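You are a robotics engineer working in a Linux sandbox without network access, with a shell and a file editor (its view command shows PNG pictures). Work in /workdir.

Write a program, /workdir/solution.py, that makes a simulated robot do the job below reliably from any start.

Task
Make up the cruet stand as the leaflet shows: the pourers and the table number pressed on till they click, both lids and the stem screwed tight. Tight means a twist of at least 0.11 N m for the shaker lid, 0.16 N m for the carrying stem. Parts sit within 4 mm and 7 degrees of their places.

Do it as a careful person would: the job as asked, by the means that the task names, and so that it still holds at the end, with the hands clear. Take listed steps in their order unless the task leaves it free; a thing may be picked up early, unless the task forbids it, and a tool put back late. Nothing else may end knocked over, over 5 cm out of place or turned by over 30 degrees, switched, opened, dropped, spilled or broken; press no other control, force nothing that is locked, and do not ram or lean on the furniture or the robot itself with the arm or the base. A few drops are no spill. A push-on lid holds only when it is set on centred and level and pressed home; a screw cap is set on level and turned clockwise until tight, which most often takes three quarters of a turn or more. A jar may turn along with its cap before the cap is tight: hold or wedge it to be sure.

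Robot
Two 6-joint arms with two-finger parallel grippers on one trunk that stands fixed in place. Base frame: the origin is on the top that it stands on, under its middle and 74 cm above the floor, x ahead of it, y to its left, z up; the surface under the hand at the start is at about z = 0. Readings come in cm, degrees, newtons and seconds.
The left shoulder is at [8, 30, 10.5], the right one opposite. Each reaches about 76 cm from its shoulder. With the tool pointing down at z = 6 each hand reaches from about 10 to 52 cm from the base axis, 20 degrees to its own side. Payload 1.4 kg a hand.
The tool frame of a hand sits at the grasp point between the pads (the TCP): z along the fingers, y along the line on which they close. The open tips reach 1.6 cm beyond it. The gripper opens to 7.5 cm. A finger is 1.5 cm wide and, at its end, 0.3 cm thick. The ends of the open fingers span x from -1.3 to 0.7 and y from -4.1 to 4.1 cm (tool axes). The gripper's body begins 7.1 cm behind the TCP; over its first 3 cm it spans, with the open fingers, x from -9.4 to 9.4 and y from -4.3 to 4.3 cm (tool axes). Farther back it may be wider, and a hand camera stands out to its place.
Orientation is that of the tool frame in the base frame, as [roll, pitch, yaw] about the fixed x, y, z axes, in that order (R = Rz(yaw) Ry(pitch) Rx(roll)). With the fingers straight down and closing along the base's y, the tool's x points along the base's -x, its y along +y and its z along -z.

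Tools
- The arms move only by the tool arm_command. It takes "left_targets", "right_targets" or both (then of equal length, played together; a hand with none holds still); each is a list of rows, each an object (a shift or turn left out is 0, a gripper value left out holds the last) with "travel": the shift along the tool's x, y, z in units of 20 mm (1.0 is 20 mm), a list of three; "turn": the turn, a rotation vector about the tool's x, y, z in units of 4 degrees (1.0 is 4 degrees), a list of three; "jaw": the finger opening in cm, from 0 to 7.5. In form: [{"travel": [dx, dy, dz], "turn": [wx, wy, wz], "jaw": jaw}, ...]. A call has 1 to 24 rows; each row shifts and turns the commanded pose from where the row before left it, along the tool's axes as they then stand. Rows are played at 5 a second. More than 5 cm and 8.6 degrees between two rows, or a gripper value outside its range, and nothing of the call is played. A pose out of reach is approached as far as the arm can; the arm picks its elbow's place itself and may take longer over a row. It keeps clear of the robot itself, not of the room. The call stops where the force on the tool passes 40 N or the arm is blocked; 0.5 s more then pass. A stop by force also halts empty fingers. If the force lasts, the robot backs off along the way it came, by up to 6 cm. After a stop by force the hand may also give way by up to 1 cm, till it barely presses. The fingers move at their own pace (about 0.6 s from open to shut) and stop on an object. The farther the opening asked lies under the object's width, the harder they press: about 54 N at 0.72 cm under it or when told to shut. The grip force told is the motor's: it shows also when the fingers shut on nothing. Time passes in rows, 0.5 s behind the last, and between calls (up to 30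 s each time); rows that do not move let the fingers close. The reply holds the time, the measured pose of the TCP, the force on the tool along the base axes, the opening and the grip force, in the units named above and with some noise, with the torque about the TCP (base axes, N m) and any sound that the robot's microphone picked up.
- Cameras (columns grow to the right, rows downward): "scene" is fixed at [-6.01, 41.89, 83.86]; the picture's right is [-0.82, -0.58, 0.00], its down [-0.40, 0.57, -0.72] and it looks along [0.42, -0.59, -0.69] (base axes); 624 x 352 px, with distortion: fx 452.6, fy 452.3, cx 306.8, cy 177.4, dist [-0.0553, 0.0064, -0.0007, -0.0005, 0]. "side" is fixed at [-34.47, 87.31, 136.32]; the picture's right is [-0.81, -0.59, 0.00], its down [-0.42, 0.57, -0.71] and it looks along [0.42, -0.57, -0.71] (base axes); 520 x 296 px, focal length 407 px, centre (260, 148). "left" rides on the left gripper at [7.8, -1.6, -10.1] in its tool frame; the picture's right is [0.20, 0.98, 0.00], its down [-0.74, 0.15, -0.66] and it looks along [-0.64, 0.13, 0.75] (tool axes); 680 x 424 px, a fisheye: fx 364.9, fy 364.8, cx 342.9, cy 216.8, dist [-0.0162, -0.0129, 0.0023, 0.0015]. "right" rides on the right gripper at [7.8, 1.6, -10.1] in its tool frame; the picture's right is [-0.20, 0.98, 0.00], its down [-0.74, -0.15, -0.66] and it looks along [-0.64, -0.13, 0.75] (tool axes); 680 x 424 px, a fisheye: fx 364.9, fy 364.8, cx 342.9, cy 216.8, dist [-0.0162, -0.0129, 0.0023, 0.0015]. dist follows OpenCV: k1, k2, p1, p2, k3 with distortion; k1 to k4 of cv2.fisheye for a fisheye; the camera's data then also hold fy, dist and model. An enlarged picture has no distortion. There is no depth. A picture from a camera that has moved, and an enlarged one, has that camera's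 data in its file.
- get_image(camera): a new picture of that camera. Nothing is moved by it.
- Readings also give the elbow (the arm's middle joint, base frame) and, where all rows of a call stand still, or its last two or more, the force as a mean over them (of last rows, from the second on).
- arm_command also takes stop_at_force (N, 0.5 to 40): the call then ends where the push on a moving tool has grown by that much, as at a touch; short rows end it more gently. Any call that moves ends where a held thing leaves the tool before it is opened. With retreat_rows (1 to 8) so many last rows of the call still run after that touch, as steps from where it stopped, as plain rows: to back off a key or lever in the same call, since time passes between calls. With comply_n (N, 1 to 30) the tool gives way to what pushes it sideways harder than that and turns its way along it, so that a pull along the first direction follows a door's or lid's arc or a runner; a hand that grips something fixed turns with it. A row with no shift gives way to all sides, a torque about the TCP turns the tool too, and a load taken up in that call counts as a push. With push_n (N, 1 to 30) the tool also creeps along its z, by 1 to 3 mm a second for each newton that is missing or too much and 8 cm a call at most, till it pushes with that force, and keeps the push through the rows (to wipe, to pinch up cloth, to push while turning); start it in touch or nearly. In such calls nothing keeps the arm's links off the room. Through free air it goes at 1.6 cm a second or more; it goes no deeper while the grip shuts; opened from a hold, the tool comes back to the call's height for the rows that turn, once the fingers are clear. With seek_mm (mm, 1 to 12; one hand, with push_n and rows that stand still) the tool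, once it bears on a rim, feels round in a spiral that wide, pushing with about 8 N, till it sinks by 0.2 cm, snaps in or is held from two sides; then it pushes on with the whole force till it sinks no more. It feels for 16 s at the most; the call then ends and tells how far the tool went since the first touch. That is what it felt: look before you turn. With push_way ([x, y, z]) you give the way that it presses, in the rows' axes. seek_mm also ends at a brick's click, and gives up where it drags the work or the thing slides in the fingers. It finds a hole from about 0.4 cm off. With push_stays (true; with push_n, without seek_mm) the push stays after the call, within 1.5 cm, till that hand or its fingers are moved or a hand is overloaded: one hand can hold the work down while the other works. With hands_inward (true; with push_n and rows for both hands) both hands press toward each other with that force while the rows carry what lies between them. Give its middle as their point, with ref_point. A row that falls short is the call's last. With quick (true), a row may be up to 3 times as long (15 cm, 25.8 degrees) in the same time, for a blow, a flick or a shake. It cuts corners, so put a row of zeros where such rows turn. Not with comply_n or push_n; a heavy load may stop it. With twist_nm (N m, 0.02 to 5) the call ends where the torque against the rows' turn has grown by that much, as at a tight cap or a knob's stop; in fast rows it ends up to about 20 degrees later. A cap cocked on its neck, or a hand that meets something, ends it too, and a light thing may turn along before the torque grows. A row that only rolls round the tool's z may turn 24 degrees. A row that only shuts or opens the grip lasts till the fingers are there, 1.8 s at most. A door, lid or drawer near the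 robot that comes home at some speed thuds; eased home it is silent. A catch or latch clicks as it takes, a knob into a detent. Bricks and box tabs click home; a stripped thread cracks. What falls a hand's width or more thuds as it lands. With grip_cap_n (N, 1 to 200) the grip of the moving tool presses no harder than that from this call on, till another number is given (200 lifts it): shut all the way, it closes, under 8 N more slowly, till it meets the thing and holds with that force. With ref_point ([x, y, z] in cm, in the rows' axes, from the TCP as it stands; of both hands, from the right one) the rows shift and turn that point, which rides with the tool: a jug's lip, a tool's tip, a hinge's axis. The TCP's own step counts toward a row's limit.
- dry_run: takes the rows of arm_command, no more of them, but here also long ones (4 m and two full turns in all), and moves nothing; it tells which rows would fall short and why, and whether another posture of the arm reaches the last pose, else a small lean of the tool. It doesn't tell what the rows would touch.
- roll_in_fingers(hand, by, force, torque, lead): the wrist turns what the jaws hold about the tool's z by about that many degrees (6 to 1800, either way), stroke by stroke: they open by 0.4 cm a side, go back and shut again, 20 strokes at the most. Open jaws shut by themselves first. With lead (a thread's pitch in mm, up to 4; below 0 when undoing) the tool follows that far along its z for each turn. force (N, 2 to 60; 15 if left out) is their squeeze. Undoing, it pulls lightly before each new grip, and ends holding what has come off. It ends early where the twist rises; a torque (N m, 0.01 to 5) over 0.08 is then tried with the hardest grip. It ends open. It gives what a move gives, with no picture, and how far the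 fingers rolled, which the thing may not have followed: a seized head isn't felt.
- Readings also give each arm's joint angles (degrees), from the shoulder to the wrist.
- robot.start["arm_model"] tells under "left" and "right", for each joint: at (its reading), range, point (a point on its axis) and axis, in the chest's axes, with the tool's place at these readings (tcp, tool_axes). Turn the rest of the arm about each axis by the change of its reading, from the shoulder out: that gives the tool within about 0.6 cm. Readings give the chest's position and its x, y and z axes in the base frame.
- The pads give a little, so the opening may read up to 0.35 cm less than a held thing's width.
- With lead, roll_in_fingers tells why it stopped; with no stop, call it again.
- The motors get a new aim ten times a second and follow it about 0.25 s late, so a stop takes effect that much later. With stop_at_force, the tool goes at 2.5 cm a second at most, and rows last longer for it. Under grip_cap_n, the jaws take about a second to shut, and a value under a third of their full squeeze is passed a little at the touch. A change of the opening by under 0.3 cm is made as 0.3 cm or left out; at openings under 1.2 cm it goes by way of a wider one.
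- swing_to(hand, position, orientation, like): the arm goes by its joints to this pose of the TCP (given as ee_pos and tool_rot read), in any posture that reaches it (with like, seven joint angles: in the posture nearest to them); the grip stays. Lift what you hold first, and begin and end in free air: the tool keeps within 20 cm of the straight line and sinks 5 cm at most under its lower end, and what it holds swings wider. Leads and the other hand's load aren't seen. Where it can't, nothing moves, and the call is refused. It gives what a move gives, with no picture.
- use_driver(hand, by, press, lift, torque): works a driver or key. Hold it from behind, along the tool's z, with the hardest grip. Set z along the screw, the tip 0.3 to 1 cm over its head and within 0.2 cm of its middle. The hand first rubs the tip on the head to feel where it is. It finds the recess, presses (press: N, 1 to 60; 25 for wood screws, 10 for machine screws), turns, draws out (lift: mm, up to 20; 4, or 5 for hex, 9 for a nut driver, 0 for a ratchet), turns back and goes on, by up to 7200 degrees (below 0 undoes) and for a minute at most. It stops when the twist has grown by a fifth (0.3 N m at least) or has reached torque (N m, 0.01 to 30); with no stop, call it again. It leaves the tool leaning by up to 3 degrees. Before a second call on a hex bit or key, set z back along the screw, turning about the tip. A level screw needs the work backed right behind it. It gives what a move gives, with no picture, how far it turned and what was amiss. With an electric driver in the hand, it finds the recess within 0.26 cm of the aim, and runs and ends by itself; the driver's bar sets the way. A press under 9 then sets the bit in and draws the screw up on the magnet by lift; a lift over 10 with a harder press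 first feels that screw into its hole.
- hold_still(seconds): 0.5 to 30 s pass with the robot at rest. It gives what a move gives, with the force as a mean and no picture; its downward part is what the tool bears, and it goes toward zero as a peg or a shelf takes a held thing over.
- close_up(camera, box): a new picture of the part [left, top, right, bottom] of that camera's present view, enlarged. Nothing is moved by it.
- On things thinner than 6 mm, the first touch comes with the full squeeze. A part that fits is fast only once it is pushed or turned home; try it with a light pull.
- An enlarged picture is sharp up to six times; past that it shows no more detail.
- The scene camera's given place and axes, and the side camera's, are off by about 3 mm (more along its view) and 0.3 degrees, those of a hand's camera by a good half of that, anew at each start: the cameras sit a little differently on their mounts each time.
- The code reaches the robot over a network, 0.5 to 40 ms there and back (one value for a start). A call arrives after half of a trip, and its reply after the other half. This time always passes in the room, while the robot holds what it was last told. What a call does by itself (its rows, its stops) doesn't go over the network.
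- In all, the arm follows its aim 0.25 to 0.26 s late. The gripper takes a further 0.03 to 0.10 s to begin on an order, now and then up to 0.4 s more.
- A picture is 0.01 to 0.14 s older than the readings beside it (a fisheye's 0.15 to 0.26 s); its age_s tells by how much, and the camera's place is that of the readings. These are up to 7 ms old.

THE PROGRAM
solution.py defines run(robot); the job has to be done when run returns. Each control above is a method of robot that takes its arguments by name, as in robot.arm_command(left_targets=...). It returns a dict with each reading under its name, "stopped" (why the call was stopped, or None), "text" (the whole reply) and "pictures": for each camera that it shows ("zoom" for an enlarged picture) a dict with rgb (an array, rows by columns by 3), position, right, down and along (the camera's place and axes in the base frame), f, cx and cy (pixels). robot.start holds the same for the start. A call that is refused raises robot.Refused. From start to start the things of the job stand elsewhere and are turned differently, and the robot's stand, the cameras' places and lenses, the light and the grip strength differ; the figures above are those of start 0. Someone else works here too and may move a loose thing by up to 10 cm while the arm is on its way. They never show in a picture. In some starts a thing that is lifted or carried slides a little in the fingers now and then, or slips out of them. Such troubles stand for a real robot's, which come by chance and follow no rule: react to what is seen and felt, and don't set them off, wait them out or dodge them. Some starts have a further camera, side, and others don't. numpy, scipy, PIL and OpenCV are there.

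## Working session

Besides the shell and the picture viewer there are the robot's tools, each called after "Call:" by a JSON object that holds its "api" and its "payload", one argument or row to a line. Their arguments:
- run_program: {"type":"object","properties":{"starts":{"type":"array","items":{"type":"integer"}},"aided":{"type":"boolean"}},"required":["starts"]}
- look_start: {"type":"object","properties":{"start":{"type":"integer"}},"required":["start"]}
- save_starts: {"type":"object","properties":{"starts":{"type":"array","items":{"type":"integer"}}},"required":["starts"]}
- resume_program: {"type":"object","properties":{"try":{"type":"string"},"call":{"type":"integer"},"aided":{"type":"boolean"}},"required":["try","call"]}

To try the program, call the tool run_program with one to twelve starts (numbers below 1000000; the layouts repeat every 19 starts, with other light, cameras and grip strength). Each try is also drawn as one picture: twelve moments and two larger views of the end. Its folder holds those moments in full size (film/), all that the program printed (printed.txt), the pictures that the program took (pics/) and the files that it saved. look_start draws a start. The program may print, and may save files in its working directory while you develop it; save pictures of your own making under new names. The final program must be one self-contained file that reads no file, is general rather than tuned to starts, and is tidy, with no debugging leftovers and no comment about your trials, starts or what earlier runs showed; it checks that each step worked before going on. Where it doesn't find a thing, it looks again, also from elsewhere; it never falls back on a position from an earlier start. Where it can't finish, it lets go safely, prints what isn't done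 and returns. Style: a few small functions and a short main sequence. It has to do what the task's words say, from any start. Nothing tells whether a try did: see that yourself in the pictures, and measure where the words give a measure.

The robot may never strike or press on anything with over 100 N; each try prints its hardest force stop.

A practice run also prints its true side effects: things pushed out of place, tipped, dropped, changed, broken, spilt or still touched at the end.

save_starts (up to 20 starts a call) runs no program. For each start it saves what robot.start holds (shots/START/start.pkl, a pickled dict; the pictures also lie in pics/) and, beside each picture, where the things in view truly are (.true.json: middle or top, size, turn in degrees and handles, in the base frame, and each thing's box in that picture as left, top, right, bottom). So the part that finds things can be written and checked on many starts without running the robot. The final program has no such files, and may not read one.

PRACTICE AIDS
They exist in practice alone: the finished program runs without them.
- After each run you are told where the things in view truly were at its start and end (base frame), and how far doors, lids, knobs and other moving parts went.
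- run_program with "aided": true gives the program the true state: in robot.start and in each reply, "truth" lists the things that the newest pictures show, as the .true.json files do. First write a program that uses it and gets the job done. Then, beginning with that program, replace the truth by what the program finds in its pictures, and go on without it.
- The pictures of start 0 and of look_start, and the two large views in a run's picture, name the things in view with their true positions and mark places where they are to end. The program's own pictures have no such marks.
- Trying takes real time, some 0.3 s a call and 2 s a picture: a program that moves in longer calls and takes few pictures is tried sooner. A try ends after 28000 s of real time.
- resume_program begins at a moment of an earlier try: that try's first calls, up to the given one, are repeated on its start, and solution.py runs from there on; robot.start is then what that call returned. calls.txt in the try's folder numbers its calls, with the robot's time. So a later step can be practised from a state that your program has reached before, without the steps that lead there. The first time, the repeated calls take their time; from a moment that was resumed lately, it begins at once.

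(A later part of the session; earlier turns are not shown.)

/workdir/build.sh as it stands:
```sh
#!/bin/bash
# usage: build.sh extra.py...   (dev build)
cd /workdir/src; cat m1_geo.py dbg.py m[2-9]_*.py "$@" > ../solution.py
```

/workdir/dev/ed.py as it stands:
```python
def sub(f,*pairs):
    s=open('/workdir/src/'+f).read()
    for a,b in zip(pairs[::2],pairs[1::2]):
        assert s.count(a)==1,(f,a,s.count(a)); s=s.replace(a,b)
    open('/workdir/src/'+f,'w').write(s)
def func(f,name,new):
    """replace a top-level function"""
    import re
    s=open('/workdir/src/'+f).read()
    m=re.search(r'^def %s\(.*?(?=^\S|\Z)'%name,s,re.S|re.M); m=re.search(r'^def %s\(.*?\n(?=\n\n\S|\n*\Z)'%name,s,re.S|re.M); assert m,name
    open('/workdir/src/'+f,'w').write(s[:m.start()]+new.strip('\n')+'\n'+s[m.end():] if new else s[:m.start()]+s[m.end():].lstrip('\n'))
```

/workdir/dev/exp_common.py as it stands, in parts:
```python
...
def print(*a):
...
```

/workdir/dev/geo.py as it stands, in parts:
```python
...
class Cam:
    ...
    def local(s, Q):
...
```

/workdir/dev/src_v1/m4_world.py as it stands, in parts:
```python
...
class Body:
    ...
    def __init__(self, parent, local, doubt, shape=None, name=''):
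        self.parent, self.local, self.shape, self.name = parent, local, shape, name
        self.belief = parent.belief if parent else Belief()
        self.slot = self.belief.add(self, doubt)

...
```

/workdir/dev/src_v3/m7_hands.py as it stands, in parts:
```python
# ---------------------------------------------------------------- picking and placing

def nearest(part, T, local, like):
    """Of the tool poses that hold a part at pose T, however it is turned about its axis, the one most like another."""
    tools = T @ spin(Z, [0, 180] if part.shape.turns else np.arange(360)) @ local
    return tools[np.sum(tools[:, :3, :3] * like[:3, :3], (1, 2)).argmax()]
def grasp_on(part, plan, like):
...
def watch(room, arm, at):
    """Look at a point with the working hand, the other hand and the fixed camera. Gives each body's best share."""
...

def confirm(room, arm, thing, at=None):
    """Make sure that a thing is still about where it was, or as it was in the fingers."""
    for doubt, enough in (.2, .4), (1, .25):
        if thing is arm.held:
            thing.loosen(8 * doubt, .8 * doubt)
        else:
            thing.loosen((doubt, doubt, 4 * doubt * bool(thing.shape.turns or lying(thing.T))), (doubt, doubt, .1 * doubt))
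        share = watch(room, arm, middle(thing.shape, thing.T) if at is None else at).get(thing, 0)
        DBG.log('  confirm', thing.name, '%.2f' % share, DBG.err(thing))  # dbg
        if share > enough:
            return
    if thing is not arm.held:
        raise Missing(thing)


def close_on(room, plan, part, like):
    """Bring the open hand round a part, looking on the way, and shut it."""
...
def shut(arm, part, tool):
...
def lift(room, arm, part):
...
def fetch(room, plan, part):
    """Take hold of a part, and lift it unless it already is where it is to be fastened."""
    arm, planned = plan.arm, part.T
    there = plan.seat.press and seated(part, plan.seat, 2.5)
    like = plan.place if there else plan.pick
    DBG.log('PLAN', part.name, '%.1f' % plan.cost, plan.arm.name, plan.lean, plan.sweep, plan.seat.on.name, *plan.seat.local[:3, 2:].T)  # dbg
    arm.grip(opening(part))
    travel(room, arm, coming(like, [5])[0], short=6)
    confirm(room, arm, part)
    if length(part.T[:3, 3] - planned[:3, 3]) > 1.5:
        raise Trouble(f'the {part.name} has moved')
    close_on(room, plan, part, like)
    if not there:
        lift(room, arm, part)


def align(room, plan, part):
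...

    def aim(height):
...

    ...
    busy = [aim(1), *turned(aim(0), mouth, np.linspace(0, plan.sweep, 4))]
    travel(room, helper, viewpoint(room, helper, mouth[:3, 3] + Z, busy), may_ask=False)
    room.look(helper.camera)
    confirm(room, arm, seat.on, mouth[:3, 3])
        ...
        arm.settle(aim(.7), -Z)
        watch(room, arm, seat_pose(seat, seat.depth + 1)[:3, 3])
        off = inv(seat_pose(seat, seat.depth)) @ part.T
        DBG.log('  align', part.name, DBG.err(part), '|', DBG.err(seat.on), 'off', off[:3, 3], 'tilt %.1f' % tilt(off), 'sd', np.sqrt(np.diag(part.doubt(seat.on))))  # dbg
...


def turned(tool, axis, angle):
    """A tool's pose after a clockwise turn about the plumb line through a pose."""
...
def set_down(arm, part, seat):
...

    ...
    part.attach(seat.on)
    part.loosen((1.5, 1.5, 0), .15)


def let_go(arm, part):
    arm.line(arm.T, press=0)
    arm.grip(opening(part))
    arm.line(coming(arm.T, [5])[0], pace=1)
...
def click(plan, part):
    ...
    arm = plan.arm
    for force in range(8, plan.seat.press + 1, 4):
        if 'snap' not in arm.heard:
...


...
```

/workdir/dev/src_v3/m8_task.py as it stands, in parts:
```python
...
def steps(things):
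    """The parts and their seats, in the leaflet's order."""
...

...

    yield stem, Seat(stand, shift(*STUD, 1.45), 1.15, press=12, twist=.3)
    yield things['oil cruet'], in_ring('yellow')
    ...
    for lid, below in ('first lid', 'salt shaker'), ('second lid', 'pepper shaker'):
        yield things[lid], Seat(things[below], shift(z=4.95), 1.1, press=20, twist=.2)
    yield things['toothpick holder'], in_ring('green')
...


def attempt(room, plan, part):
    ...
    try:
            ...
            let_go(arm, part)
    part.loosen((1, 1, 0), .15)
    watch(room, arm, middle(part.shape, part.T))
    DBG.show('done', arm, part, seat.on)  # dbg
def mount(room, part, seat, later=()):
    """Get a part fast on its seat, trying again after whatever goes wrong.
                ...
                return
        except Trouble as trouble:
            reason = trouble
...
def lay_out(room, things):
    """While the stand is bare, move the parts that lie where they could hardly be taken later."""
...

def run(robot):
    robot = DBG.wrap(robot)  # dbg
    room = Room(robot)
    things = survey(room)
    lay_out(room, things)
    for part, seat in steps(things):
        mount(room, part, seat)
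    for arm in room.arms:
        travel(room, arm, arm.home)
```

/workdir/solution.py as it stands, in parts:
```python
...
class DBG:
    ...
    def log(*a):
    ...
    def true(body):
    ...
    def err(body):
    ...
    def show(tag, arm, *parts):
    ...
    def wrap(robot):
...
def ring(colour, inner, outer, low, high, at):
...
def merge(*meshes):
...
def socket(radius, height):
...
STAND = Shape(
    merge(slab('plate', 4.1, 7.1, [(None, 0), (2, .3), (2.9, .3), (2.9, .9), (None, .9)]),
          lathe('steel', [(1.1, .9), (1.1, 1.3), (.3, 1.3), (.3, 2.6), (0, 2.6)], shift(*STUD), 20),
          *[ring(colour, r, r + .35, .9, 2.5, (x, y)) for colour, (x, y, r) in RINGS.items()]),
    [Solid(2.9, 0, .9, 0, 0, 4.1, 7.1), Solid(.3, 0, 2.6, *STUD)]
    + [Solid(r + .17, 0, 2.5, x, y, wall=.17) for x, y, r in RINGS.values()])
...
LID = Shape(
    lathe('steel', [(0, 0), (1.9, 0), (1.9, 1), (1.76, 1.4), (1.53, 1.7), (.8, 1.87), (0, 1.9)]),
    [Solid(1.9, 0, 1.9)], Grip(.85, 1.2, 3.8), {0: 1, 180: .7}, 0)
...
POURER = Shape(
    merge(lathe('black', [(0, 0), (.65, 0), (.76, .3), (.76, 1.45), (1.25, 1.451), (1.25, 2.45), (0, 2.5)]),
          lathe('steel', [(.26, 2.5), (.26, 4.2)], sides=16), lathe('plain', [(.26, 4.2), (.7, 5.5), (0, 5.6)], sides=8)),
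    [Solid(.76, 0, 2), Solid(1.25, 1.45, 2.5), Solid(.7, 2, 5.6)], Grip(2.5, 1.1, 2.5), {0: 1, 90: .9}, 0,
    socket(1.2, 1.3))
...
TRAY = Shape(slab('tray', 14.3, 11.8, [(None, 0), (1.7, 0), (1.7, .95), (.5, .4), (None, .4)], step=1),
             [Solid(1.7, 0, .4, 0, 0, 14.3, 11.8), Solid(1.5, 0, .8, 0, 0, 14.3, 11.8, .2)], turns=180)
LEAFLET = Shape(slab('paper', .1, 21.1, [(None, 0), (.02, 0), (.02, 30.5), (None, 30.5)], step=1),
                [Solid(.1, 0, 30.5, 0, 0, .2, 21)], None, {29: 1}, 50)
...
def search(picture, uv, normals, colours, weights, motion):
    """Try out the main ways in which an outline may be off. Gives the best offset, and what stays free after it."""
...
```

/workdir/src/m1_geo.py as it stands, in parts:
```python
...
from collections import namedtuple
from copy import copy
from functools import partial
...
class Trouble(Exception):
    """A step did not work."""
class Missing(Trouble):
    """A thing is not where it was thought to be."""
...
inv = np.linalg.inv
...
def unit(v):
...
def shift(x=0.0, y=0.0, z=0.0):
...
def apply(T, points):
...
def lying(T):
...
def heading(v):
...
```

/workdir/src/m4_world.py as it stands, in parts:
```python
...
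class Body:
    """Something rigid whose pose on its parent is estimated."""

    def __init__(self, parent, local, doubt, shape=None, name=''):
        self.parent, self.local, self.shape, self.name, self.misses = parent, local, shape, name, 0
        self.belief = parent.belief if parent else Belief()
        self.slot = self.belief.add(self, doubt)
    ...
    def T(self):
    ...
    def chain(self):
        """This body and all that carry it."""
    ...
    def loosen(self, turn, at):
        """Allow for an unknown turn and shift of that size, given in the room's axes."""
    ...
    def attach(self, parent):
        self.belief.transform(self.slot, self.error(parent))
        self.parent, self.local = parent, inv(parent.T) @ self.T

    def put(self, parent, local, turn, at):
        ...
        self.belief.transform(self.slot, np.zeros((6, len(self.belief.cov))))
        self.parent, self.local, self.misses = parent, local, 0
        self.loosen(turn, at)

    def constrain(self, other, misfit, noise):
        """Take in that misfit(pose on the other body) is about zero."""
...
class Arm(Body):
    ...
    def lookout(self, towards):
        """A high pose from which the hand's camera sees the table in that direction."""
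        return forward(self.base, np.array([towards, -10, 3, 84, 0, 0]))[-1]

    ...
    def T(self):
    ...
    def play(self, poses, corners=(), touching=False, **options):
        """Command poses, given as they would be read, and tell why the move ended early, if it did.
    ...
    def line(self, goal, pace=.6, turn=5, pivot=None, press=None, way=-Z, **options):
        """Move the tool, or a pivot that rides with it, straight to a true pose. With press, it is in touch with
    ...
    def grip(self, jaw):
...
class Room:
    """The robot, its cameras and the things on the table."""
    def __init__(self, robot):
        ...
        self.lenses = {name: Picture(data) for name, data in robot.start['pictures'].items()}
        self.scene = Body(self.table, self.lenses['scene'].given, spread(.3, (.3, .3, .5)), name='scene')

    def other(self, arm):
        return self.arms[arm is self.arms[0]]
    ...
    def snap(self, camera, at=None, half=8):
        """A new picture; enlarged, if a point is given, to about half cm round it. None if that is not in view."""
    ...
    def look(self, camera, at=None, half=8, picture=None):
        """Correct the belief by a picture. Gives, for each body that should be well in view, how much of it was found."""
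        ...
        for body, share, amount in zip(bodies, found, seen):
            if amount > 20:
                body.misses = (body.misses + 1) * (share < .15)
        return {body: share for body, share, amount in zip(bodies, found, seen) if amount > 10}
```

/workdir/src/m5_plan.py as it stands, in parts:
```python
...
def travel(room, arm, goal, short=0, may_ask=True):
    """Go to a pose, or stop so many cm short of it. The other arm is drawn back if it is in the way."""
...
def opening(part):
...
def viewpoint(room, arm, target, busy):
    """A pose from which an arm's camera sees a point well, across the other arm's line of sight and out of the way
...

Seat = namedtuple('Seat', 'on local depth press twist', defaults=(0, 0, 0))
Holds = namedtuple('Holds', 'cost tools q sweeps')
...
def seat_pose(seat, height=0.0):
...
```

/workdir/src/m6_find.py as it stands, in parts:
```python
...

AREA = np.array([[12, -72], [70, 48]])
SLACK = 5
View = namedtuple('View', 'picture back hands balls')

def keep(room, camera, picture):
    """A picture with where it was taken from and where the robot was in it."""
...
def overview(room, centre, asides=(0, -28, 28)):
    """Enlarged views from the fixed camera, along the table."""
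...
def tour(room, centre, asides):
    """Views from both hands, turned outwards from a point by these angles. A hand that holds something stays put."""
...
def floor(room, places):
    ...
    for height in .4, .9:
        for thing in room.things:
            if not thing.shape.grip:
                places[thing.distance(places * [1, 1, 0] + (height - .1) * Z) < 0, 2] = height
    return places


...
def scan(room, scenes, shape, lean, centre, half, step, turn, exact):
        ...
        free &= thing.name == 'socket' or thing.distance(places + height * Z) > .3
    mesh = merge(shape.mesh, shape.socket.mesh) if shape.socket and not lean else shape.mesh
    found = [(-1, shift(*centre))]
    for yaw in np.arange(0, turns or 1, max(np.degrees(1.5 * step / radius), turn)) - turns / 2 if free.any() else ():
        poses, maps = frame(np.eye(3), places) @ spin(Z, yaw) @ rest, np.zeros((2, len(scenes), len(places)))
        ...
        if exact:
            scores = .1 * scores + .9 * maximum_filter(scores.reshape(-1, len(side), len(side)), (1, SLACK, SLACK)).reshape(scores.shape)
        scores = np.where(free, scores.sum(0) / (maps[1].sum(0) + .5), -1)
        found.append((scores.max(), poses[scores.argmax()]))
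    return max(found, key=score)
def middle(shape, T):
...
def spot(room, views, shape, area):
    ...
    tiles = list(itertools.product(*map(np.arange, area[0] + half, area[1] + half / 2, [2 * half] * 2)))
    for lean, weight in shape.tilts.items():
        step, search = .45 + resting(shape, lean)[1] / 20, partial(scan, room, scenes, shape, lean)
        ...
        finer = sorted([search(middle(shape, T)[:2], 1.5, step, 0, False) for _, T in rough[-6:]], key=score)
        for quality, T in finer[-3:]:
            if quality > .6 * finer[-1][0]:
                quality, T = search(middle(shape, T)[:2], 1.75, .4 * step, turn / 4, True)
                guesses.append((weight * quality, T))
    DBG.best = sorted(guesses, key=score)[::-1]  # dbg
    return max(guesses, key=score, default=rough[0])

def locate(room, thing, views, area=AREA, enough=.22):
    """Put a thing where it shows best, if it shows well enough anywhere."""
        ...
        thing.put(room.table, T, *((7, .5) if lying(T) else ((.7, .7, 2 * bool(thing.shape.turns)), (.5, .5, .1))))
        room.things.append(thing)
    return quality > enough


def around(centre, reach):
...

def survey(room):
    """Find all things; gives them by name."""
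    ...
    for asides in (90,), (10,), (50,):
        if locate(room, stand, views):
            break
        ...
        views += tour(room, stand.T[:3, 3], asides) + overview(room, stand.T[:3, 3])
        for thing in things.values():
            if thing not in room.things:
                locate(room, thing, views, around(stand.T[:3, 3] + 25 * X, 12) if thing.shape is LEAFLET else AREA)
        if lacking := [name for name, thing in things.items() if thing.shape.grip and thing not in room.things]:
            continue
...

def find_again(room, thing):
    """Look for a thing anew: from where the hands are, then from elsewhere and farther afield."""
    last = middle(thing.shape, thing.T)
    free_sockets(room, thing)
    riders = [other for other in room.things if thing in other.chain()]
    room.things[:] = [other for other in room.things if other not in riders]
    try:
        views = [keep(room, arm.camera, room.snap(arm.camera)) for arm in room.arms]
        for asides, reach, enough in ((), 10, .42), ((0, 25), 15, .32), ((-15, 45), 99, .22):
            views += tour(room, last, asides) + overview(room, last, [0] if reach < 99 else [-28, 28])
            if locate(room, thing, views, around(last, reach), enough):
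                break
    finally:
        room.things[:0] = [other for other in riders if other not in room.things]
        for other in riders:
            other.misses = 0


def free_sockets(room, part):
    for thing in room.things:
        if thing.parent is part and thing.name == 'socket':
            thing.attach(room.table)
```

```bash
cd /workdir; cat tmp/a.txt | awk '/==/{printf "\n%s ",$2; next} /^[0-9]+s/{printf "%s",$1; next} {gsub(/first |second |table |toothpick | cruet| shaker/,""); gsub(/tilt 0\/0.*/,""); gsub(/ +/," "); printf "%s; ",$0}'; cat > tmp/e.py <<'EOF'
exec(open('/workdir/dev/ed.py').read())
sub('m6_find.py',"SLACK = 5\n","","(1, SLACK, SLACK)","(1, 5, 5)","[[12, -72], [70, 48]]","[[12, -68], [70, 48]]",
'''        for thing in things.values():
            if thing.shape.socket and not lying(thing.T):
                room.things.append(Body(thing, np.eye(4), np.zeros(6), thing.shape.socket, 'socket'))
''','','''        room.things.append(thing)
    return''','''        room.things.append(thing)
        if thing.shape.socket and not lying(T):
            room.things.append(Body(thing, np.eye(4), np.zeros(6), thing.shape.socket, 'socket'))
    return''','enough=.22):','enough=.26):')
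func('m6_find.py','find_again','''
def find_again(room, thing):
    """Look for a thing anew: from where the hands are, then from elsewhere and farther afield."""
    last, before = middle(thing.shape, thing.T), list(room.things)
    riders = [other for other in before if thing in other.chain()]
    for other in riders:
        other.misses = 0
    if thing.snug:
        tour(room, last, [10])
        if max(room.look(camera, last).get(thing, 0) for camera in room.cameras) > .3:
            return
    room.things = [other for other in before if other not in riders]
    try:
        views = [keep(room, arm.camera, room.snap(arm.camera)) for arm in room.arms]
        for asides, reach, enough in ((), 12, .42), ((0, 25), 16, .34), ((-15, 45), 99, .3):
            views += tour(room, last, asides) + overview(room, last, [0] if reach < 99 else [-28, 28])
            if locate(room, thing, views, around(last, reach), enough):
                before = room.things + [other for other in riders if other is not thing and other.name != 'socket']
                break
    finally:
        room.things = before
''')
func('m6_find.py','free_sockets','')
sub('m4_world.py','''        self.parent, self.local, self.shape, self.name, self.misses = parent, local, shape, name, 0
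''','''        self.parent, self.local, self.shape, self.name = parent, local, shape, name
        self.misses, self.snug = 0, False
''','''    """Something rigid whose pose on its parent is estimated."""''','''    """Something rigid whose pose on its parent is estimated. It is snug if it sits there without play."""''',
'''        self.parent, self.local = parent, inv(parent.T) @ self.T
''','''        self.parent, self.local, self.snug = parent, inv(parent.T) @ self.T, False
''','''        self.parent, self.local, self.misses = parent, local, 0
''','''        self.parent, self.local, self.misses, self.snug = parent, local, 0, False
''','np.array([towards, -10, 3, 84, 0, 0])','np.array([np.clip(towards, -70, 70), -10, 3, 84, 0, 0])',
'''name='scene')
''','''name='scene')
        self.cameras = [arm.camera for arm in self.arms] + [self.scene]
''','''            if amount > 20:
''','''            if amount > 20 or share > .4:
''')
func('m7_hands.py','confirm','''
def confirm(room, arm, thing, at=None):
    """Make sure that a thing is still about where it was, or as it was in the fingers."""
    loose = next(body for body in thing.chain() if not body.snug)
    for doubt, enough in (.2, .4), (1, .27):
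        if thing is arm.held:
            thing.loosen(8 * doubt, .8 * doubt)
        else:
            loose.loosen((doubt, doubt, 4 * doubt * bool(loose.shape.turns or lying(loose.T))), (doubt, doubt, .1 * doubt))
        share = watch(room, arm, middle(thing.shape, thing.T) if at is None else at).get(thing, 0)
        DBG.log('  confirm', thing.name, '%.2f' % share, DBG.err(thing))  # dbg
        if share > enough:
            return
    if thing is not arm.held:
        raise Missing(thing)
''')
sub('m7_hands.py','''    free_sockets(room, part)
''','''    for thing in room.things:
        if thing.parent is part and thing.name == 'socket':
            thing.attach(room.table)
''','''    if not there:
        lift(room, arm, part)
''','''    if there:
        return
    if part.shape is POURER and not lying(part.T) and arm.jaw > COLLAR_GRIPPED:
        arm.grip(opening(part))
        shut(arm, part, shift(z=.25) @ arm.T)
    lift(room, arm, part)
''','''    travel(room, helper, viewpoint(room, helper, mouth[:3, 3] + Z, busy), may_ask=False)
''','''    with suppress(Trouble):
        travel(room, helper, viewpoint(room, helper, mouth[:3, 3] + Z, busy), may_ask=False)
''','''        watch(room, arm, seat_pose(seat, seat.depth + 1)[:3, 3])
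''','''        if watch(room, arm, mouth[:3, 3] + Z).get(part, 1) < .3:
            confirm(room, arm, part, mouth[:3, 3] + Z)
''','''    part.loosen((1.5, 1.5, 0), .15)

''','''    part.loosen((1.5, 1.5, 0), .15)
    if seat.press:
        part.constrain(seat.on, lambda T: np.r_[T[:2, 3] - seat.local[:2, 3], T[:2, 2]], (.08, .08, .03, .03))
        part.snug = True

''','''# ---------------------------------------------------------------- picking and placing
''','''# ---------------------------------------------------------------- picking and placing

COLLAR_GRIPPED = 2.22  # Jaws that read wider on a standing pourer have caught the socket under it too.

''','range(8, plan.seat.press + 1, 4)','range(8, 37, 4)')
func('m7_hands.py','screw','''
def stroke(plan, part, angle):
    """Turn a part under a light press. Tells whether the twist stopped the hand."""
    arm = plan.arm
    arm.line(arm.T, pivot=part.T, press=10)
    stopped = arm.line(turned(arm.T, part.T, angle), turn=angle / 18, pivot=part.T, press=10, twist_nm=.3)
    DBG.show('turned %s' % stopped, arm, part, plan.seat.on)  # dbg
    return 'torque' in (stopped or '')


def wedged_stroke(plan, part):
    """Turn a lid while its shaker is jammed against the floor and the side of its ring. Gives the mean twist."""
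    arm, seat, twists = plan.arm, plan.seat, []
    inwards = unit((seat.on.parent.T[:3, 3] - part.T[:3, 3]) * [1, 1, 0])
    for angle in 0, *[plan.sweep / 4] * 4:
        arm.line(turned(arm.T, part.T, angle), pivot=part.T, press=seat.press, way=inwards / 3.2 - Z)
        twists.append(arm.reply[arm.name + '_moment'][2])
    DBG.show('wedged %s' % twists, arm, part, seat.on)  # dbg
    return np.mean(twists[1:])


def regrip(room, plan, part):
    """Open the fingers, turn them back round a part and shut them again."""
    arm = plan.arm
    arm.line(arm.T, press=0)
    arm.grip(part.shape.grip.width + 1.2)
    back = heading((grasp_on(part, plan, plan.place) @ inv(arm.T))[:3, 0])
    arm.line(turned(arm.T, part.T, -back), turn=7.5, pivot=part.T)
    part.loosen(0, (0, 0, .05))
    if part.shape is LID:
        part.parent.loosen(0, (.08, .08, 0))
    room.look(arm.camera)
    shut(arm, part, grasp_on(part, plan, plan.place))


def screw(room, plan, part):
    """Turn a part clockwise, stroke by stroke, till two strokes running meet the seat's twist."""
    met = 0
    for gone in range(0, plan.seat.thread + 900, plan.sweep):
        if part.shape is LID and gone + plan.sweep > plan.seat.thread:
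            tight = wedged_stroke(plan, part) > plan.seat.twist
        else:
            tight = stroke(plan, part, 30 if met else plan.sweep) and part.shape is not LID
        met = (met + 1) * tight
        if met == 2:
            return
        regrip(room, plan, part)
    raise Trouble(f'the {part.name} did not get tight')
''')
sub('m1_geo.py','from copy import copy','from contextlib import suppress\nfrom copy import copy')
sub('m5_plan.py',"'on local depth press twist', defaults=(0, 0, 0))","'on local depth press twist thread', defaults=(0, 0, 0, 0))")
sub('m8_task.py','press=12, twist=.3)','press=12, twist=.3, thread=1450)','press=20, twist=.2)','press=25, twist=.125, thread=470)',
'''            for thing in room.things:
                if thing.misses > 1 and (thing.shape.grip or thing.shape is STAND) and thing.parent not in room.arms:
                    find_again(room, thing)
                    break
''','''            for thing in sorted(room.things, key=lambda thing: len(thing.chain())):
                if thing.misses > 1 and (thing.shape.grip or thing.shape is STAND) and thing.parent not in room.arms:
                    find_again(room, thing)
''','''    part.loosen((1, 1, 0), .15)
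''','''    part.loosen((1, 1, 0), (.03, .03, .15) if part.snug else .15)
''','except Trouble as trouble:','except (Trouble, room.robot.Refused) as trouble:')
func('m8_task.py','run','''
def run(robot):
    robot = DBG.wrap(robot)  # dbg
    room = Room(robot)
    things = survey(room)
    lay_out(room, things)
    for part, seat in steps(things):
        try:
            mount(room, part, seat)
        except Trouble as trouble:
            print('Not done:', trouble)
    for arm in room.arms:
        travel(room, arm, arm.home)
    for camera in room.cameras: room.snap(camera)  # dbg
    DBG.log('FINAL', *['\\n   %s %s' % (p.name, (t := DBG.true(p)) and (apply(inv(things['stand'].T), t['centre']).round(1), t['yaw'], t['tilt'])) for p, _ in steps(things)])  # dbg
''')
EOF
python3 tmp/e.py; ./build.sh; python3 -m py_compile solution.py; grep -n "def regrip" -A14 solution.py | head -3
```

```text
19 stand 0.48/0.00 [0.11 0.46 0. ] ; tray 0.69/0.56 [0.52 0.03 0. ] ; tray 0.56/0.00 [0.12 0.55 0. ] ; leaflet 0.50/0.00 [ 55.58 -21.31 0.06] yaw -1 None; oil 0.51/0.18 [0.39 0.15 0. ] ; vinegar 0.45/0.16 [0.24 0.49 0. ] ; holder 0.59/0.00 [ 0.38 0.22 -0. ] ; number 0.44/0.00 [0.66 0.04 0. ] tilt 105/105 axis 15 104.0; pepper 0.54/0.24 [0.37 0.08 0. ] ; stem 0.51/0.27 [ 0.32 0.2 -0.05] ; pourer 0.50/0.46 [ 0.31 0.23 -0.1 ] ; pourer 0.46/0.29 [ 0.48 0.85 -0.05] tilt 90/90 axis -135 49.0; salt 0.60/0.25 [0.29 0.18 0. ] ; lid 0.44/0.38 [-0.04 0.26 -0.05] ; lid 0.37/0.34 [ 0.42 -0.39 -0.05] ; 172s
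22 stand 0.48/0.19 [ 0.11 -0.06 0. ] ; tray 0.73/0.65 [ 0.22 -0.37 0. ] ; tray 0.65/0.39 [ 0.62 -0.36 -0. ] ; leaflet 0.52/0.35 [56.27 -3.42 0.06] yaw -1 None; oil 0.66/0.33 [ 0.49 -0.37 0. ] ; vinegar 0.48/0.20 [ 0.11 -0.15 0. ] ; holder 0.57/0.00 [ 0.54 -0.27 -0. ] ; number 0.54/0.00 [ 0.37 -0.34 0. ] tilt 105/105 axis -120 -23.0; pepper 0.68/0.20 [-0.05 -0.05 0. ] ; stem 0.50/0.27 [ 0.15 -0.3 -0.05] ; pourer 0.58/0.53 [ 0.63 -0.28 -0.1 ] ; pourer 0.53/0.35 [-1.55 -0.2 1.5 ] tilt 0/90 yaw 0 -167.0; salt 0.67/0.21 [ 0.31 -0.34 0. ] ; lid 0.39/0.36 [ 0.22 -0.18 -0.05] ; lid 0.36/0.33 [ 0.24 -0.54 -0.05] ; 196s
29 stand 0.60/0.00 [-0.31 0.13 0. ] ; tray 0.66/0.59 [-0.67 -0.17 0. ] ; tray 0.59/0.00 [-0.38 0.51 0. ] ; leaflet 0.54/0.44 [ 54.73 -24. 0.06] yaw -1 None; oil 0.66/0.33 [-0.31 0.21 0. ] ; vinegar 0.51/0.29 [-0.56 0.46 0. ] ; holder 0.49/0.00 [-0.01 0.39 -0. ] ; number 0.48/0.00 [-0.01 -0.23 -0.2 ] tilt 105/95 axis 15 117.0; pepper 0.66/0.19 [-0.45 0.09 0. ] ; stem 0.53/0.23 [-0.24 -0.41 -0.05] ; pourer 0.57/0.54 [-0.09 -0.11 -0.15] tilt 90/85 axis 45 -103.0; pourer 0.54/0.30 [-0.28 0.46 -0.1 ] ; salt 0.36/0.33 [18.4 71.18 0. ] ; lid 0.37/0.37 [-0.47 0.11 -0.05] ; lid 0.38/0.32 [-0.63 -0.37 -0.05] ; 172s
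31 stand 0.58/0.00 [-0.95 1.61 0. ] ; tray 0.55/0.47 [-1.17 0.93 0. ] ; tray 0.47/0.00 [-0.67 1.11 0. ] ; leaflet 0.51/0.42 [ 53.43 -20.95 0.06] yaw -1 None; oil 0.37/0.22 [-0.57 1.28 0. ] ; vinegar 0.43/0.28 [-0.42 0.96 0. ] ; holder 0.35/0.09 [-0.64 1.29 -0. ] ; number 0.52/0.00 [-0.98 1.33 0. ] tilt 105/105 axis -45 46.0; pepper 0.45/0.20 [-1.7 1.12 0. ] ; stem 0.38/0.25 [-0.97 0.62 -0.05] ; pourer 0.41/0.39 [-0.62 1.38 -0.1 ] ; pourer 0.39/0.31 [-0.88 0.83 -0.05] tilt 90/90 axis 60 -120.0; salt 0.52/0.24 [-1.28 0.98 0. ] ; lid 0.33/0.33 [-1.18 1.51 -0.05] ; lid 0.33/0.32 [37.06 86.36 -0.45] ; 174s1467:def regrip(room, plan, part):
1468-    """Open the fingers, turn them back round a part and shut them again."""
1469-    arm = plan.arm
```

```bash
cd /workdir; cat > tmp/e.py <<'EOF'
exec(open('/workdir/dev/ed.py').read())
sub('m6_find.py','''        scores = np.where(free, scores.sum(0) / (maps[1].sum(0) + .5), -1)
''','''        scores = np.where(free, likely * scores.sum(0) / (maps[1].sum(0) + .5), -1)
''','''    mesh = merge(shape.mesh, shape.socket.mesh) if shape.socket and not lean else shape.mesh
    found = [(-1, shift(*centre))]
''','''    mesh, likely, found = shape.mesh, shape.tilts[lean], [(-1, shift(*centre))]
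    if shape.socket and not lean:
        mesh, likely = merge(mesh, shape.socket.mesh), np.where(places[:, 2] == .4, 1, .7)
''','for lean, weight in shape.tilts.items():','for lean in shape.tilts:','''        for quality, T in finer[-3:]:
            if quality > .6 * finer[-1][0]:
                quality, T = search(middle(shape, T)[:2], 1.75, .4 * step, turn / 4, True)
                guesses.append((weight * quality, T))
''','''        guesses += [search(middle(shape, T)[:2], 1.75, .4 * step, turn / 4, True) for quality, T in finer[-3:]
                    if quality > .6 * finer[-1][0]]
''','area=AREA, enough','area, enough','''def survey(room):''','''def work_area(room):
    """The part of the table round the trays and the stand, or all of it while these are not all known."""
    corners = [apply(thing.T, thing.shape.mesh.quads[:, 0])[:, :2] for thing in room.things if thing.shape is TRAY]
    return np.clip([np.min(corners, (0, 1)) - 10, np.max(corners, (0, 1)) + 10], *AREA) if len(corners) == 2 else AREA


def survey(room):''','locate(room, stand, views):','locate(room, stand, views, AREA):','''                locate(room, thing, views, around(stand.T[:3, 3] + 25 * X, 12) if thing.shape is LEAFLET else AREA)''',
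'''                behind = around(stand.T[:3, 3] + 25 * X, 12)
                locate(room, thing, views, behind if thing.shape is LEAFLET else work_area(room))''',
'''        for asides, reach, enough in ((), 12, .42), ((0, 25), 16, .34), ((-15, 45), 99, .3):
            views += tour(room, last, asides) + overview(room, last, [0] if reach < 99 else [-28, 28])
            if locate(room, thing, views, around(last, reach), enough):''','''        for asides, reach, enough in ((), 12, .42), ((0, 25), 16, .32), ((-15, 45), None, .28):
            views += tour(room, last, asides) + overview(room, last, [0] if reach else [-28, 28])
            if locate(room, thing, views, around(last, reach) if reach else work_area(room), enough):''',
'''    """The part of the table round the trays and the stand, or all of it while these are not all known."""''','''    """The part of the table round both trays, or all of it while these are not known."""''')
EOF
python3 tmp/e.py; ./build.sh; python3 -m py_compile solution.py
```

```text
(no output)
```

Call:
{"api": "run_program", "payload": {
  "starts": [57,60,61,64,67,71],
  "aided": true
}}

```text
start 57: the program ran to its end; ended at 1616 s after 1167 calls; force stops 0; side effects: none; picture: runs/019_start57/film.png
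truly, at the start (base frame, cm): cruet stand base middle [38.0, -22.5, 1.3], turned -90.0 degrees; small oil cruet middle [46.3, 10.1, 5.7], turned -88.0 degrees; small vinegar cruet middle [46.7, -0.9, 5.7], turned -88.0 degrees; glazed salt shaker middle [37.0, -40.7, 3.4], turned -134.0 degrees; glazed pepper shaker middle [37.5, -51.0, 3.4], turned -90.0 degrees; toothpick holder middle [27.5, 4.0, 3.7], turned -88.0 degrees; cruet pourer middle [36.3, 9.8, 3.3], turned -88.0 degrees; cruet pourer middle [46.2, -7.2, 1.7], turned 49.0 degrees; shaker lid middle [28.5, -43.0, 1.4], turned -90.0 degrees; shaker lid middle [28.5, -51.0, 1.4], turned -90.0 degrees; carrying stem middle [47.0, -56.0, 7.6], turned -90.0 degrees; table number middle [43.3, -43.3, 1.3], turned 104.0 degrees; cruet tray middle [38.0, -50.0, 1.1], turned -90.0 degrees; cruet tray middle [37.5, 4.8, 0.9], turned -88.0 degrees; spray arm tray middle [30.0, 20.5, -24.4], turned -90.0 degrees
truly, at the end (base frame, cm): cruet stand base middle [38.0, -22.5, 1.3], turned -90.0 degrees; small oil cruet middle [41.0, -16.2, 6.2], turned -107.0 degrees; small vinegar cruet middle [41.2, -28.7, 6.2], turned -81.0 degrees; glazed salt shaker middle [34.3, -16.3, 3.9], turned 165.0 degrees; glazed pepper shaker middle [34.4, -28.6, 3.9], turned 128.0 degrees; toothpick holder middle [34.0, -22.4, 4.2], turned -127.0 degrees; cruet pourer middle [41.0, -16.2, 13.0], turned -114.0 degrees; cruet pourer middle [41.2, -28.7, 13.0], turned -152.0 degrees; shaker lid middle [34.3, -16.3, 6.9], turned 72.0 degrees; shaker lid middle [34.4, -28.6, 6.9], turned 12.0 degrees; carrying stem middle [41.0, -22.4, 8.6], turned -34.0 degrees; table number middle [41.0, -22.4, 17.1], turned 90.0 degrees; cruet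 tray middle [38.0, -50.0, 1.1], turned -90.0 degrees; cruet tray middle [37.5, 4.8, 0.9], turned -88.0 degrees; leaflet middle [64.5, -22.5, 13.3], turned -90.0 degrees

start 60: the program ran to its end; ended at 1489 s after 977 calls; force stops 0; side effects: none; picture: runs/019_start60/film.png
truly, at the start (base frame, cm): cruet stand base middle [38.0, -2.5, 1.3], turned -90.0 degrees; small oil cruet middle [46.2, 31.2, 5.7], turned -92.0 degrees; small vinegar cruet middle [50.3, 7.5, 5.3], turned 96.0 degrees; glazed salt shaker middle [39.9, -22.1, 3.4], turned 176.0 degrees; glazed pepper shaker middle [35.7, -32.8, 3.4], turned -89.0 degrees; toothpick holder middle [27.0, 26.4, 3.7], turned -92.0 degrees; cruet pourer middle [36.2, 31.6, 3.3], turned -92.0 degrees; cruet pourer middle [50.1, 1.2, 1.3], turned -167.0 degrees; shaker lid middle [26.6, -24.9, 1.4], turned -89.0 degrees; shaker lid middle [26.7, -32.9, 1.4], turned -89.0 degrees; carrying stem middle [45.3, -37.7, 7.6], turned -89.0 degrees; table number middle [47.0, -21.4, 1.3], turned -23.0 degrees; cruet tray middle [37.0, 26.5, 0.9], turned -92.0 degrees; cruet tray middle [36.2, -31.8, 1.1], turned -89.0 degrees; leaflet middle [65.3, -3.3, 13.3], turned -91.0 degrees
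truly, at the end (base frame, cm): cruet stand base middle [38.0, -2.5, 1.3], turned -90.0 degrees; small oil cruet middle [41.0, 3.9, 6.2], turned -131.0 degrees; small vinegar cruet middle [41.1, -8.6, 6.2], turned 78.0 degrees; glazed salt shaker middle [34.3, 3.7, 3.9], turned 91.0 degrees; glazed pepper shaker middle [34.1, -8.6, 3.9], turned 123.0 degrees; toothpick holder middle [33.9, -2.4, 4.2], turned -127.0 degrees; cruet pourer middle [41.1, -8.6, 13.0], turned -167.0 degrees; cruet pourer middle [41.0, 3.9, 13.0], turned 60.0 degrees; shaker lid middle [34.3, 3.7, 6.9], turned -42.0 degrees; shaker lid middle [34.1, -8.6, 6.9], turned -59.0 degrees; carrying stem middle [41.0, -2.5, 8.6], turned -21.0 degrees; table number middle [41.0, -2.5, 17.1], turned 91.0 degrees; cruet tray middle [36.2, -31.8, 1.1], turned -89.0 degrees; cruet tray middle [37.0, 26.5, 0.9], turned -92.0 degrees; salad spinner lid middle [34.5, -80.5, 25.5], turned to -0.0 degrees (shut 0.0, open 105.0); salad spinner basket middle [35.0, -80.5, 16.9], turned to -0.0 degrees (shut 0.0, open 360.0)
truly, parts that move: salad spinner lid turns from 0 (shut) to 105 (open) degrees: -0 at the start, -0 to -0 on the way, -0 at the end; salad spinner basket turns from 0 (shut) to 360 (open) degrees: -0 at the start, -0 to -0 on the way, -0 at the end

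start 61: the program ran to its end; ended at 1362 s after 957 calls; force stops 0; side effects: none; picture: runs/019_start61/film.png
truly, at the start (base frame, cm): cruet stand base middle [38.0, -22.5, 1.3], turned -90.0 degrees; small oil cruet middle [47.0, 10.0, 5.7], turned -90.0 degrees; small vinegar cruet middle [49.1, -3.2, 5.7], turned 61.0 degrees; glazed salt shaker middle [39.2, -41.1, 3.4], turned -118.0 degrees; glazed pepper shaker middle [36.2, -52.2, 3.4], turned -90.0 degrees; toothpick holder middle [28.0, 4.5, 3.7], turned -90.0 degrees; cruet pourer middle [37.0, 10.0, 3.3], turned -90.0 degrees; cruet pourer middle [37.0, -1.0, 3.3], turned -90.0 degrees; shaker lid middle [27.3, -44.2, 1.4], turned -90.0 degrees; shaker lid middle [27.2, -52.2, 1.4], turned -90.0 degrees; carrying stem middle [45.7, -57.3, 7.6], turned -90.0 degrees; table number middle [51.4, -30.4, 0.9], turned 117.0 degrees; cruet tray middle [36.8, -51.2, 1.1], turned -90.0 degrees; cruet tray middle [38.0, 5.0, 0.9], turned -90.0 degrees; burger press plunger middle [6.0, -97.0, 30.2], slid to -0.0 (shut 0.0, open 8.5); salad spinner basket middle [35.0, -100.5, 16.9], turned to -0.0 degrees (shut 0.0, open 360.0)
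truly, at the end (base frame, cm): cruet stand base middle [38.2, -22.6, 1.3], turned -89.0 degrees; small oil cruet middle [41.1, -16.5, 6.2], turned -87.0 degrees; small vinegar cruet middle [41.4, -28.8, 6.2], turned 23.0 degrees; glazed salt shaker middle [34.4, -16.4, 3.9], turned 167.0 degrees; glazed pepper shaker middle [34.5, -28.7, 3.9], turned -10.0 degrees; toothpick holder middle [34.2, -22.6, 4.2], turned -129.0 degrees; cruet pourer middle [41.4, -28.8, 13.0], turned -146.0 degrees; cruet pourer middle [41.1, -16.5, 13.0], turned -108.0 degrees; shaker lid middle [34.4, -16.4, 6.9], turned 68.0 degrees; shaker lid middle [34.5, -28.7, 6.9], turned -156.0 degrees; carrying stem middle [41.2, -22.5, 8.6], turned -24.0 degrees; table number middle [41.2, -22.5, 17.1], turned 91.0 degrees; cruet tray middle [36.7, -51.2, 1.1], turned -90.0 degrees; cruet tray middle [38.0, 4.9, 0.9], turned -90.0 degrees; leaflet middle [65.2, -23.5, 13.3], turned -90.0 degrees
truly, parts that move: burger press plunger slides from 0 (shut) to 85 (open) mm: -0 at the start, -0 to -0 on the way, -0 at the end; salad spinner basket turns from 0 (shut) to 360 (open) degrees: -0 at the start, -0 to -0 on the way, -0 at the end

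start 64: the program ran to its end; ended at 1508 s after 1042 calls; force stops 0; side effects: none; picture: runs/019_start64/film.png
truly, at the start (base frame, cm): cruet stand base middle [38.0, -2.5, 1.3], turned -90.0 degrees; small oil cruet middle [46.2, 29.7, 5.7], turned -91.0 degrees; small vinegar cruet middle [46.3, 16.0, 5.7], turned -101.0 degrees; glazed salt shaker middle [37.5, -23.0, 3.4], turned -90.0 degrees; glazed pepper shaker middle [37.5, -31.0, 3.4], turned -90.0 degrees; toothpick holder middle [27.1, 24.6, 3.7], turned -91.0 degrees; cruet pourer middle [36.2, 29.9, 3.3], turned -91.0 degrees; cruet pourer middle [49.9, -5.8, 1.3], turned -143.0 degrees; shaker lid middle [28.5, -23.0, 1.4], turned -90.0 degrees; shaker lid middle [28.5, -31.0, 1.4], turned -90.0 degrees; carrying stem middle [47.0, -36.0, 7.6], turned -90.0 degrees; table number middle [48.8, -21.9, 1.3], turned 160.0 degrees; cruet tray middle [38.0, -30.0, 1.1], turned -90.0 degrees; cruet tray middle [37.1, 24.9, 0.9], turned -91.0 degrees; leaflet middle [64.9, 0.8, 13.3], turned -89.0 degrees
truly, at the end (base frame, cm): cruet stand base middle [38.0, -2.5, 1.3], turned -90.0 degrees; small oil cruet middle [41.0, 3.6, 6.2], turned -118.0 degrees; small vinegar cruet middle [41.1, -8.7, 6.2], turned -74.0 degrees; glazed salt shaker middle [34.3, 3.7, 3.9], turned -112.0 degrees; glazed pepper shaker middle [34.2, -8.6, 3.9], turned -144.0 degrees; toothpick holder middle [34.0, -2.6, 4.2], turned -128.0 degrees; cruet pourer middle [41.1, -8.7, 13.0], turned -123.0 degrees; cruet pourer middle [41.0, 3.6, 13.0], turned -137.0 degrees; shaker lid middle [34.2, -8.6, 6.9], turned 25.0 degrees; shaker lid middle [34.3, 3.7, 6.9], turned 73.0 degrees; carrying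 stem middle [41.0, -2.5, 8.6], turned -33.0 degrees; table number middle [41.0, -2.5, 17.1], turned 90.0 degrees; cruet tray middle [38.0, -30.0, 1.1], turned -90.0 degrees; cruet tray middle [37.1, 24.8, 0.9], turned -91.0 degrees; salad spinner lid middle [34.5, -80.5, 25.5], turned to -0.0 degrees (shut 0.0, open 105.0); salad spinner basket middle [35.0, -80.5, 16.9], turned to -0.0 degrees (shut 0.0, open 360.0)
truly, parts that move: salad spinner basket turns from 0 (shut) to 360 (open) degrees: -0 at the start, -0 to -0 on the way, -0 at the end; salad spinner lid turns from 0 (shut) to 105 (open) degrees: -0 at the start, -0 to -0 on the way, -0 at the end

start 67: the program ran to its end; ended at 2390 s after 1553 calls; force stops 0; side effects: none; picture: runs/019_start67/film.png
truly, at the start (base frame, cm): cruet stand base middle [38.0, -22.5, 1.3], turned -90.0 degrees; small oil cruet middle [47.0, 10.0, 5.7], turned -90.0 degrees; small vinegar cruet middle [47.0, -1.0, 5.7], turned -90.0 degrees; glazed salt shaker middle [49.0, -30.7, 3.0], turned -17.0 degrees; glazed pepper shaker middle [36.1, -50.9, 3.4], turned -88.0 degrees; toothpick holder middle [28.0, 4.5, 3.7], turned -90.0 degrees; cruet pourer middle [37.0, 10.0, 3.3], turned -90.0 degrees; cruet pourer middle [51.5, -9.1, 1.4], turned -103.0 degrees; shaker lid middle [26.7, -43.2, 1.4], turned -88.0 degrees; shaker lid middle [27.1, -51.2, 1.4], turned -88.0 degrees; carrying stem middle [45.8, -55.5, 7.6], turned -88.0 degrees; table number middle [43.9, -37.9, 1.5], turned 117.0 degrees; cruet tray middle [36.5, -49.8, 1.1], turned -88.0 degrees; cruet tray middle [38.0, 5.0, 0.9], turned -90.0 degrees; salad spinner basket middle [35.0, -100.5, 16.9], turned to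 -0.0 degrees (shut 0.0, open 360.0); salad spinner middle [35.9, -100.5, 18.7], turned -90.0 degrees
truly, at the end (base frame, cm): cruet stand base middle [38.1, -22.4, 1.3], turned -90.0 degrees; small oil cruet middle [41.2, -16.3, 6.2], turned -102.0 degrees; small vinegar cruet middle [41.1, -28.7, 6.2], turned -119.0 degrees; glazed salt shaker middle [34.4, -16.2, 3.9], turned -151.0 degrees; glazed pepper shaker middle [34.2, -28.5, 3.9], turned -135.0 degrees; toothpick holder middle [34.2, -22.4, 4.2], turned -134.0 degrees; cruet pourer middle [41.1, -28.7, 13.0], turned -152.0 degrees; cruet pourer middle [41.2, -16.3, 13.0], turned 144.0 degrees; shaker lid middle [34.4, -16.2, 6.9], turned 87.0 degrees; shaker lid middle [34.2, -28.5, 6.9], turned 55.0 degrees; carrying stem middle [41.1, -22.4, 8.6], turned -25.0 degrees; table number middle [43.8, -37.9, 1.5], turned 117.0 degrees; cruet tray middle [36.5, -49.8, 1.1], turned -88.0 degrees; leaflet middle [65.0, -25.2, 13.3], turned -90.0 degrees; cruet tray middle [38.0, 5.0, 0.9], turned -90.0 degrees
truly, parts that move: salad spinner basket turns from 0 (shut) to 360 (open) degrees: -0 at the start, -0 to -0 on the way, -0 at the end
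Not done: table number: no way to take the table number

start 71: the program ran to its end; ended at 1531 s after 1065 calls; force stops 0; side effects: none; picture: runs/019_start71/film.png
truly, at the start (base frame, cm): cruet stand base middle [33.0, -7.5, 1.3], turned -90.0 degrees; small oil cruet middle [40.0, 26.7, 5.7], turned -91.0 degrees; small vinegar cruet middle [44.7, -15.3, 5.3], turned -7.0 degrees; glazed salt shaker middle [34.5, -25.9, 3.4], turned -35.0 degrees; glazed pepper shaker middle [32.5, -36.0, 3.4], turned -90.0 degrees; toothpick holder middle [20.9, 21.6, 3.7], turned -91.0 degrees; cruet pourer middle [30.0, 26.9, 3.3], turned -91.0 degrees; cruet pourer middle [44.7, 3.6, 1.3], turned 139.0 degrees; shaker lid middle [23.5, -28.0, 1.4], turned -90.0 degrees; shaker lid middle [23.5, -36.0, 1.4], turned -90.0 degrees; carrying stem middle [42.0, -41.0, 7.6], turned -90.0 degrees; table number middle [45.7, -25.4, 1.3], turned -106.0 degrees; cruet tray middle [30.9, 21.9, 0.9], turned -91.0 degrees; cruet tray middle [33.0, -35.0, 1.1], turned -90.0 degrees; leaflet middle [59.9, -6.0, 13.3], turned -90.0 degrees
truly, at the end (base frame, cm): cruet stand base middle [33.1, -7.5, 1.3], turned -90.0 degrees; small oil cruet middle [36.1, -1.5, 6.2], turned -134.0 degrees; small vinegar cruet middle [36.0, -13.8, 6.2], turned 8.0 degrees; glazed salt shaker middle [29.4, -1.3, 3.9], turned -127.0 degrees; glazed pepper shaker middle [29.2, -13.6, 3.9], turned -99.0 degrees; toothpick holder middle [29.2, -7.6, 4.2], turned -129.0 degrees; cruet pourer middle [36.1, -1.5, 13.0], turned -116.0 degrees; cruet pourer middle [36.0, -13.8, 13.0], turned -137.0 degrees; shaker lid middle [29.4, -1.3, 6.9], turned 28.0 degrees;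 shaker lid middle [29.2, -13.6, 6.9], turned 100.0 degrees; carrying stem middle [36.1, -7.5, 8.6], turned -30.0 degrees; table number middle [36.1, -7.5, 17.1], turned 89.0 degrees; cruet tray middle [33.0, -35.0, 1.1], turned -90.0 degrees; cruet tray middle [30.9, 21.9, 0.9], turned -91.0 degrees
truly, parts that move: salad spinner basket turns from 0 (shut) to 360 (open) degrees: -0 at the start, -0 to -0 on the way, -0 at the end; salad spinner lid turns from 0 (shut) to 105 (open) degrees: -0 at the start, -0 to -0 on the way, -0 at the end
```

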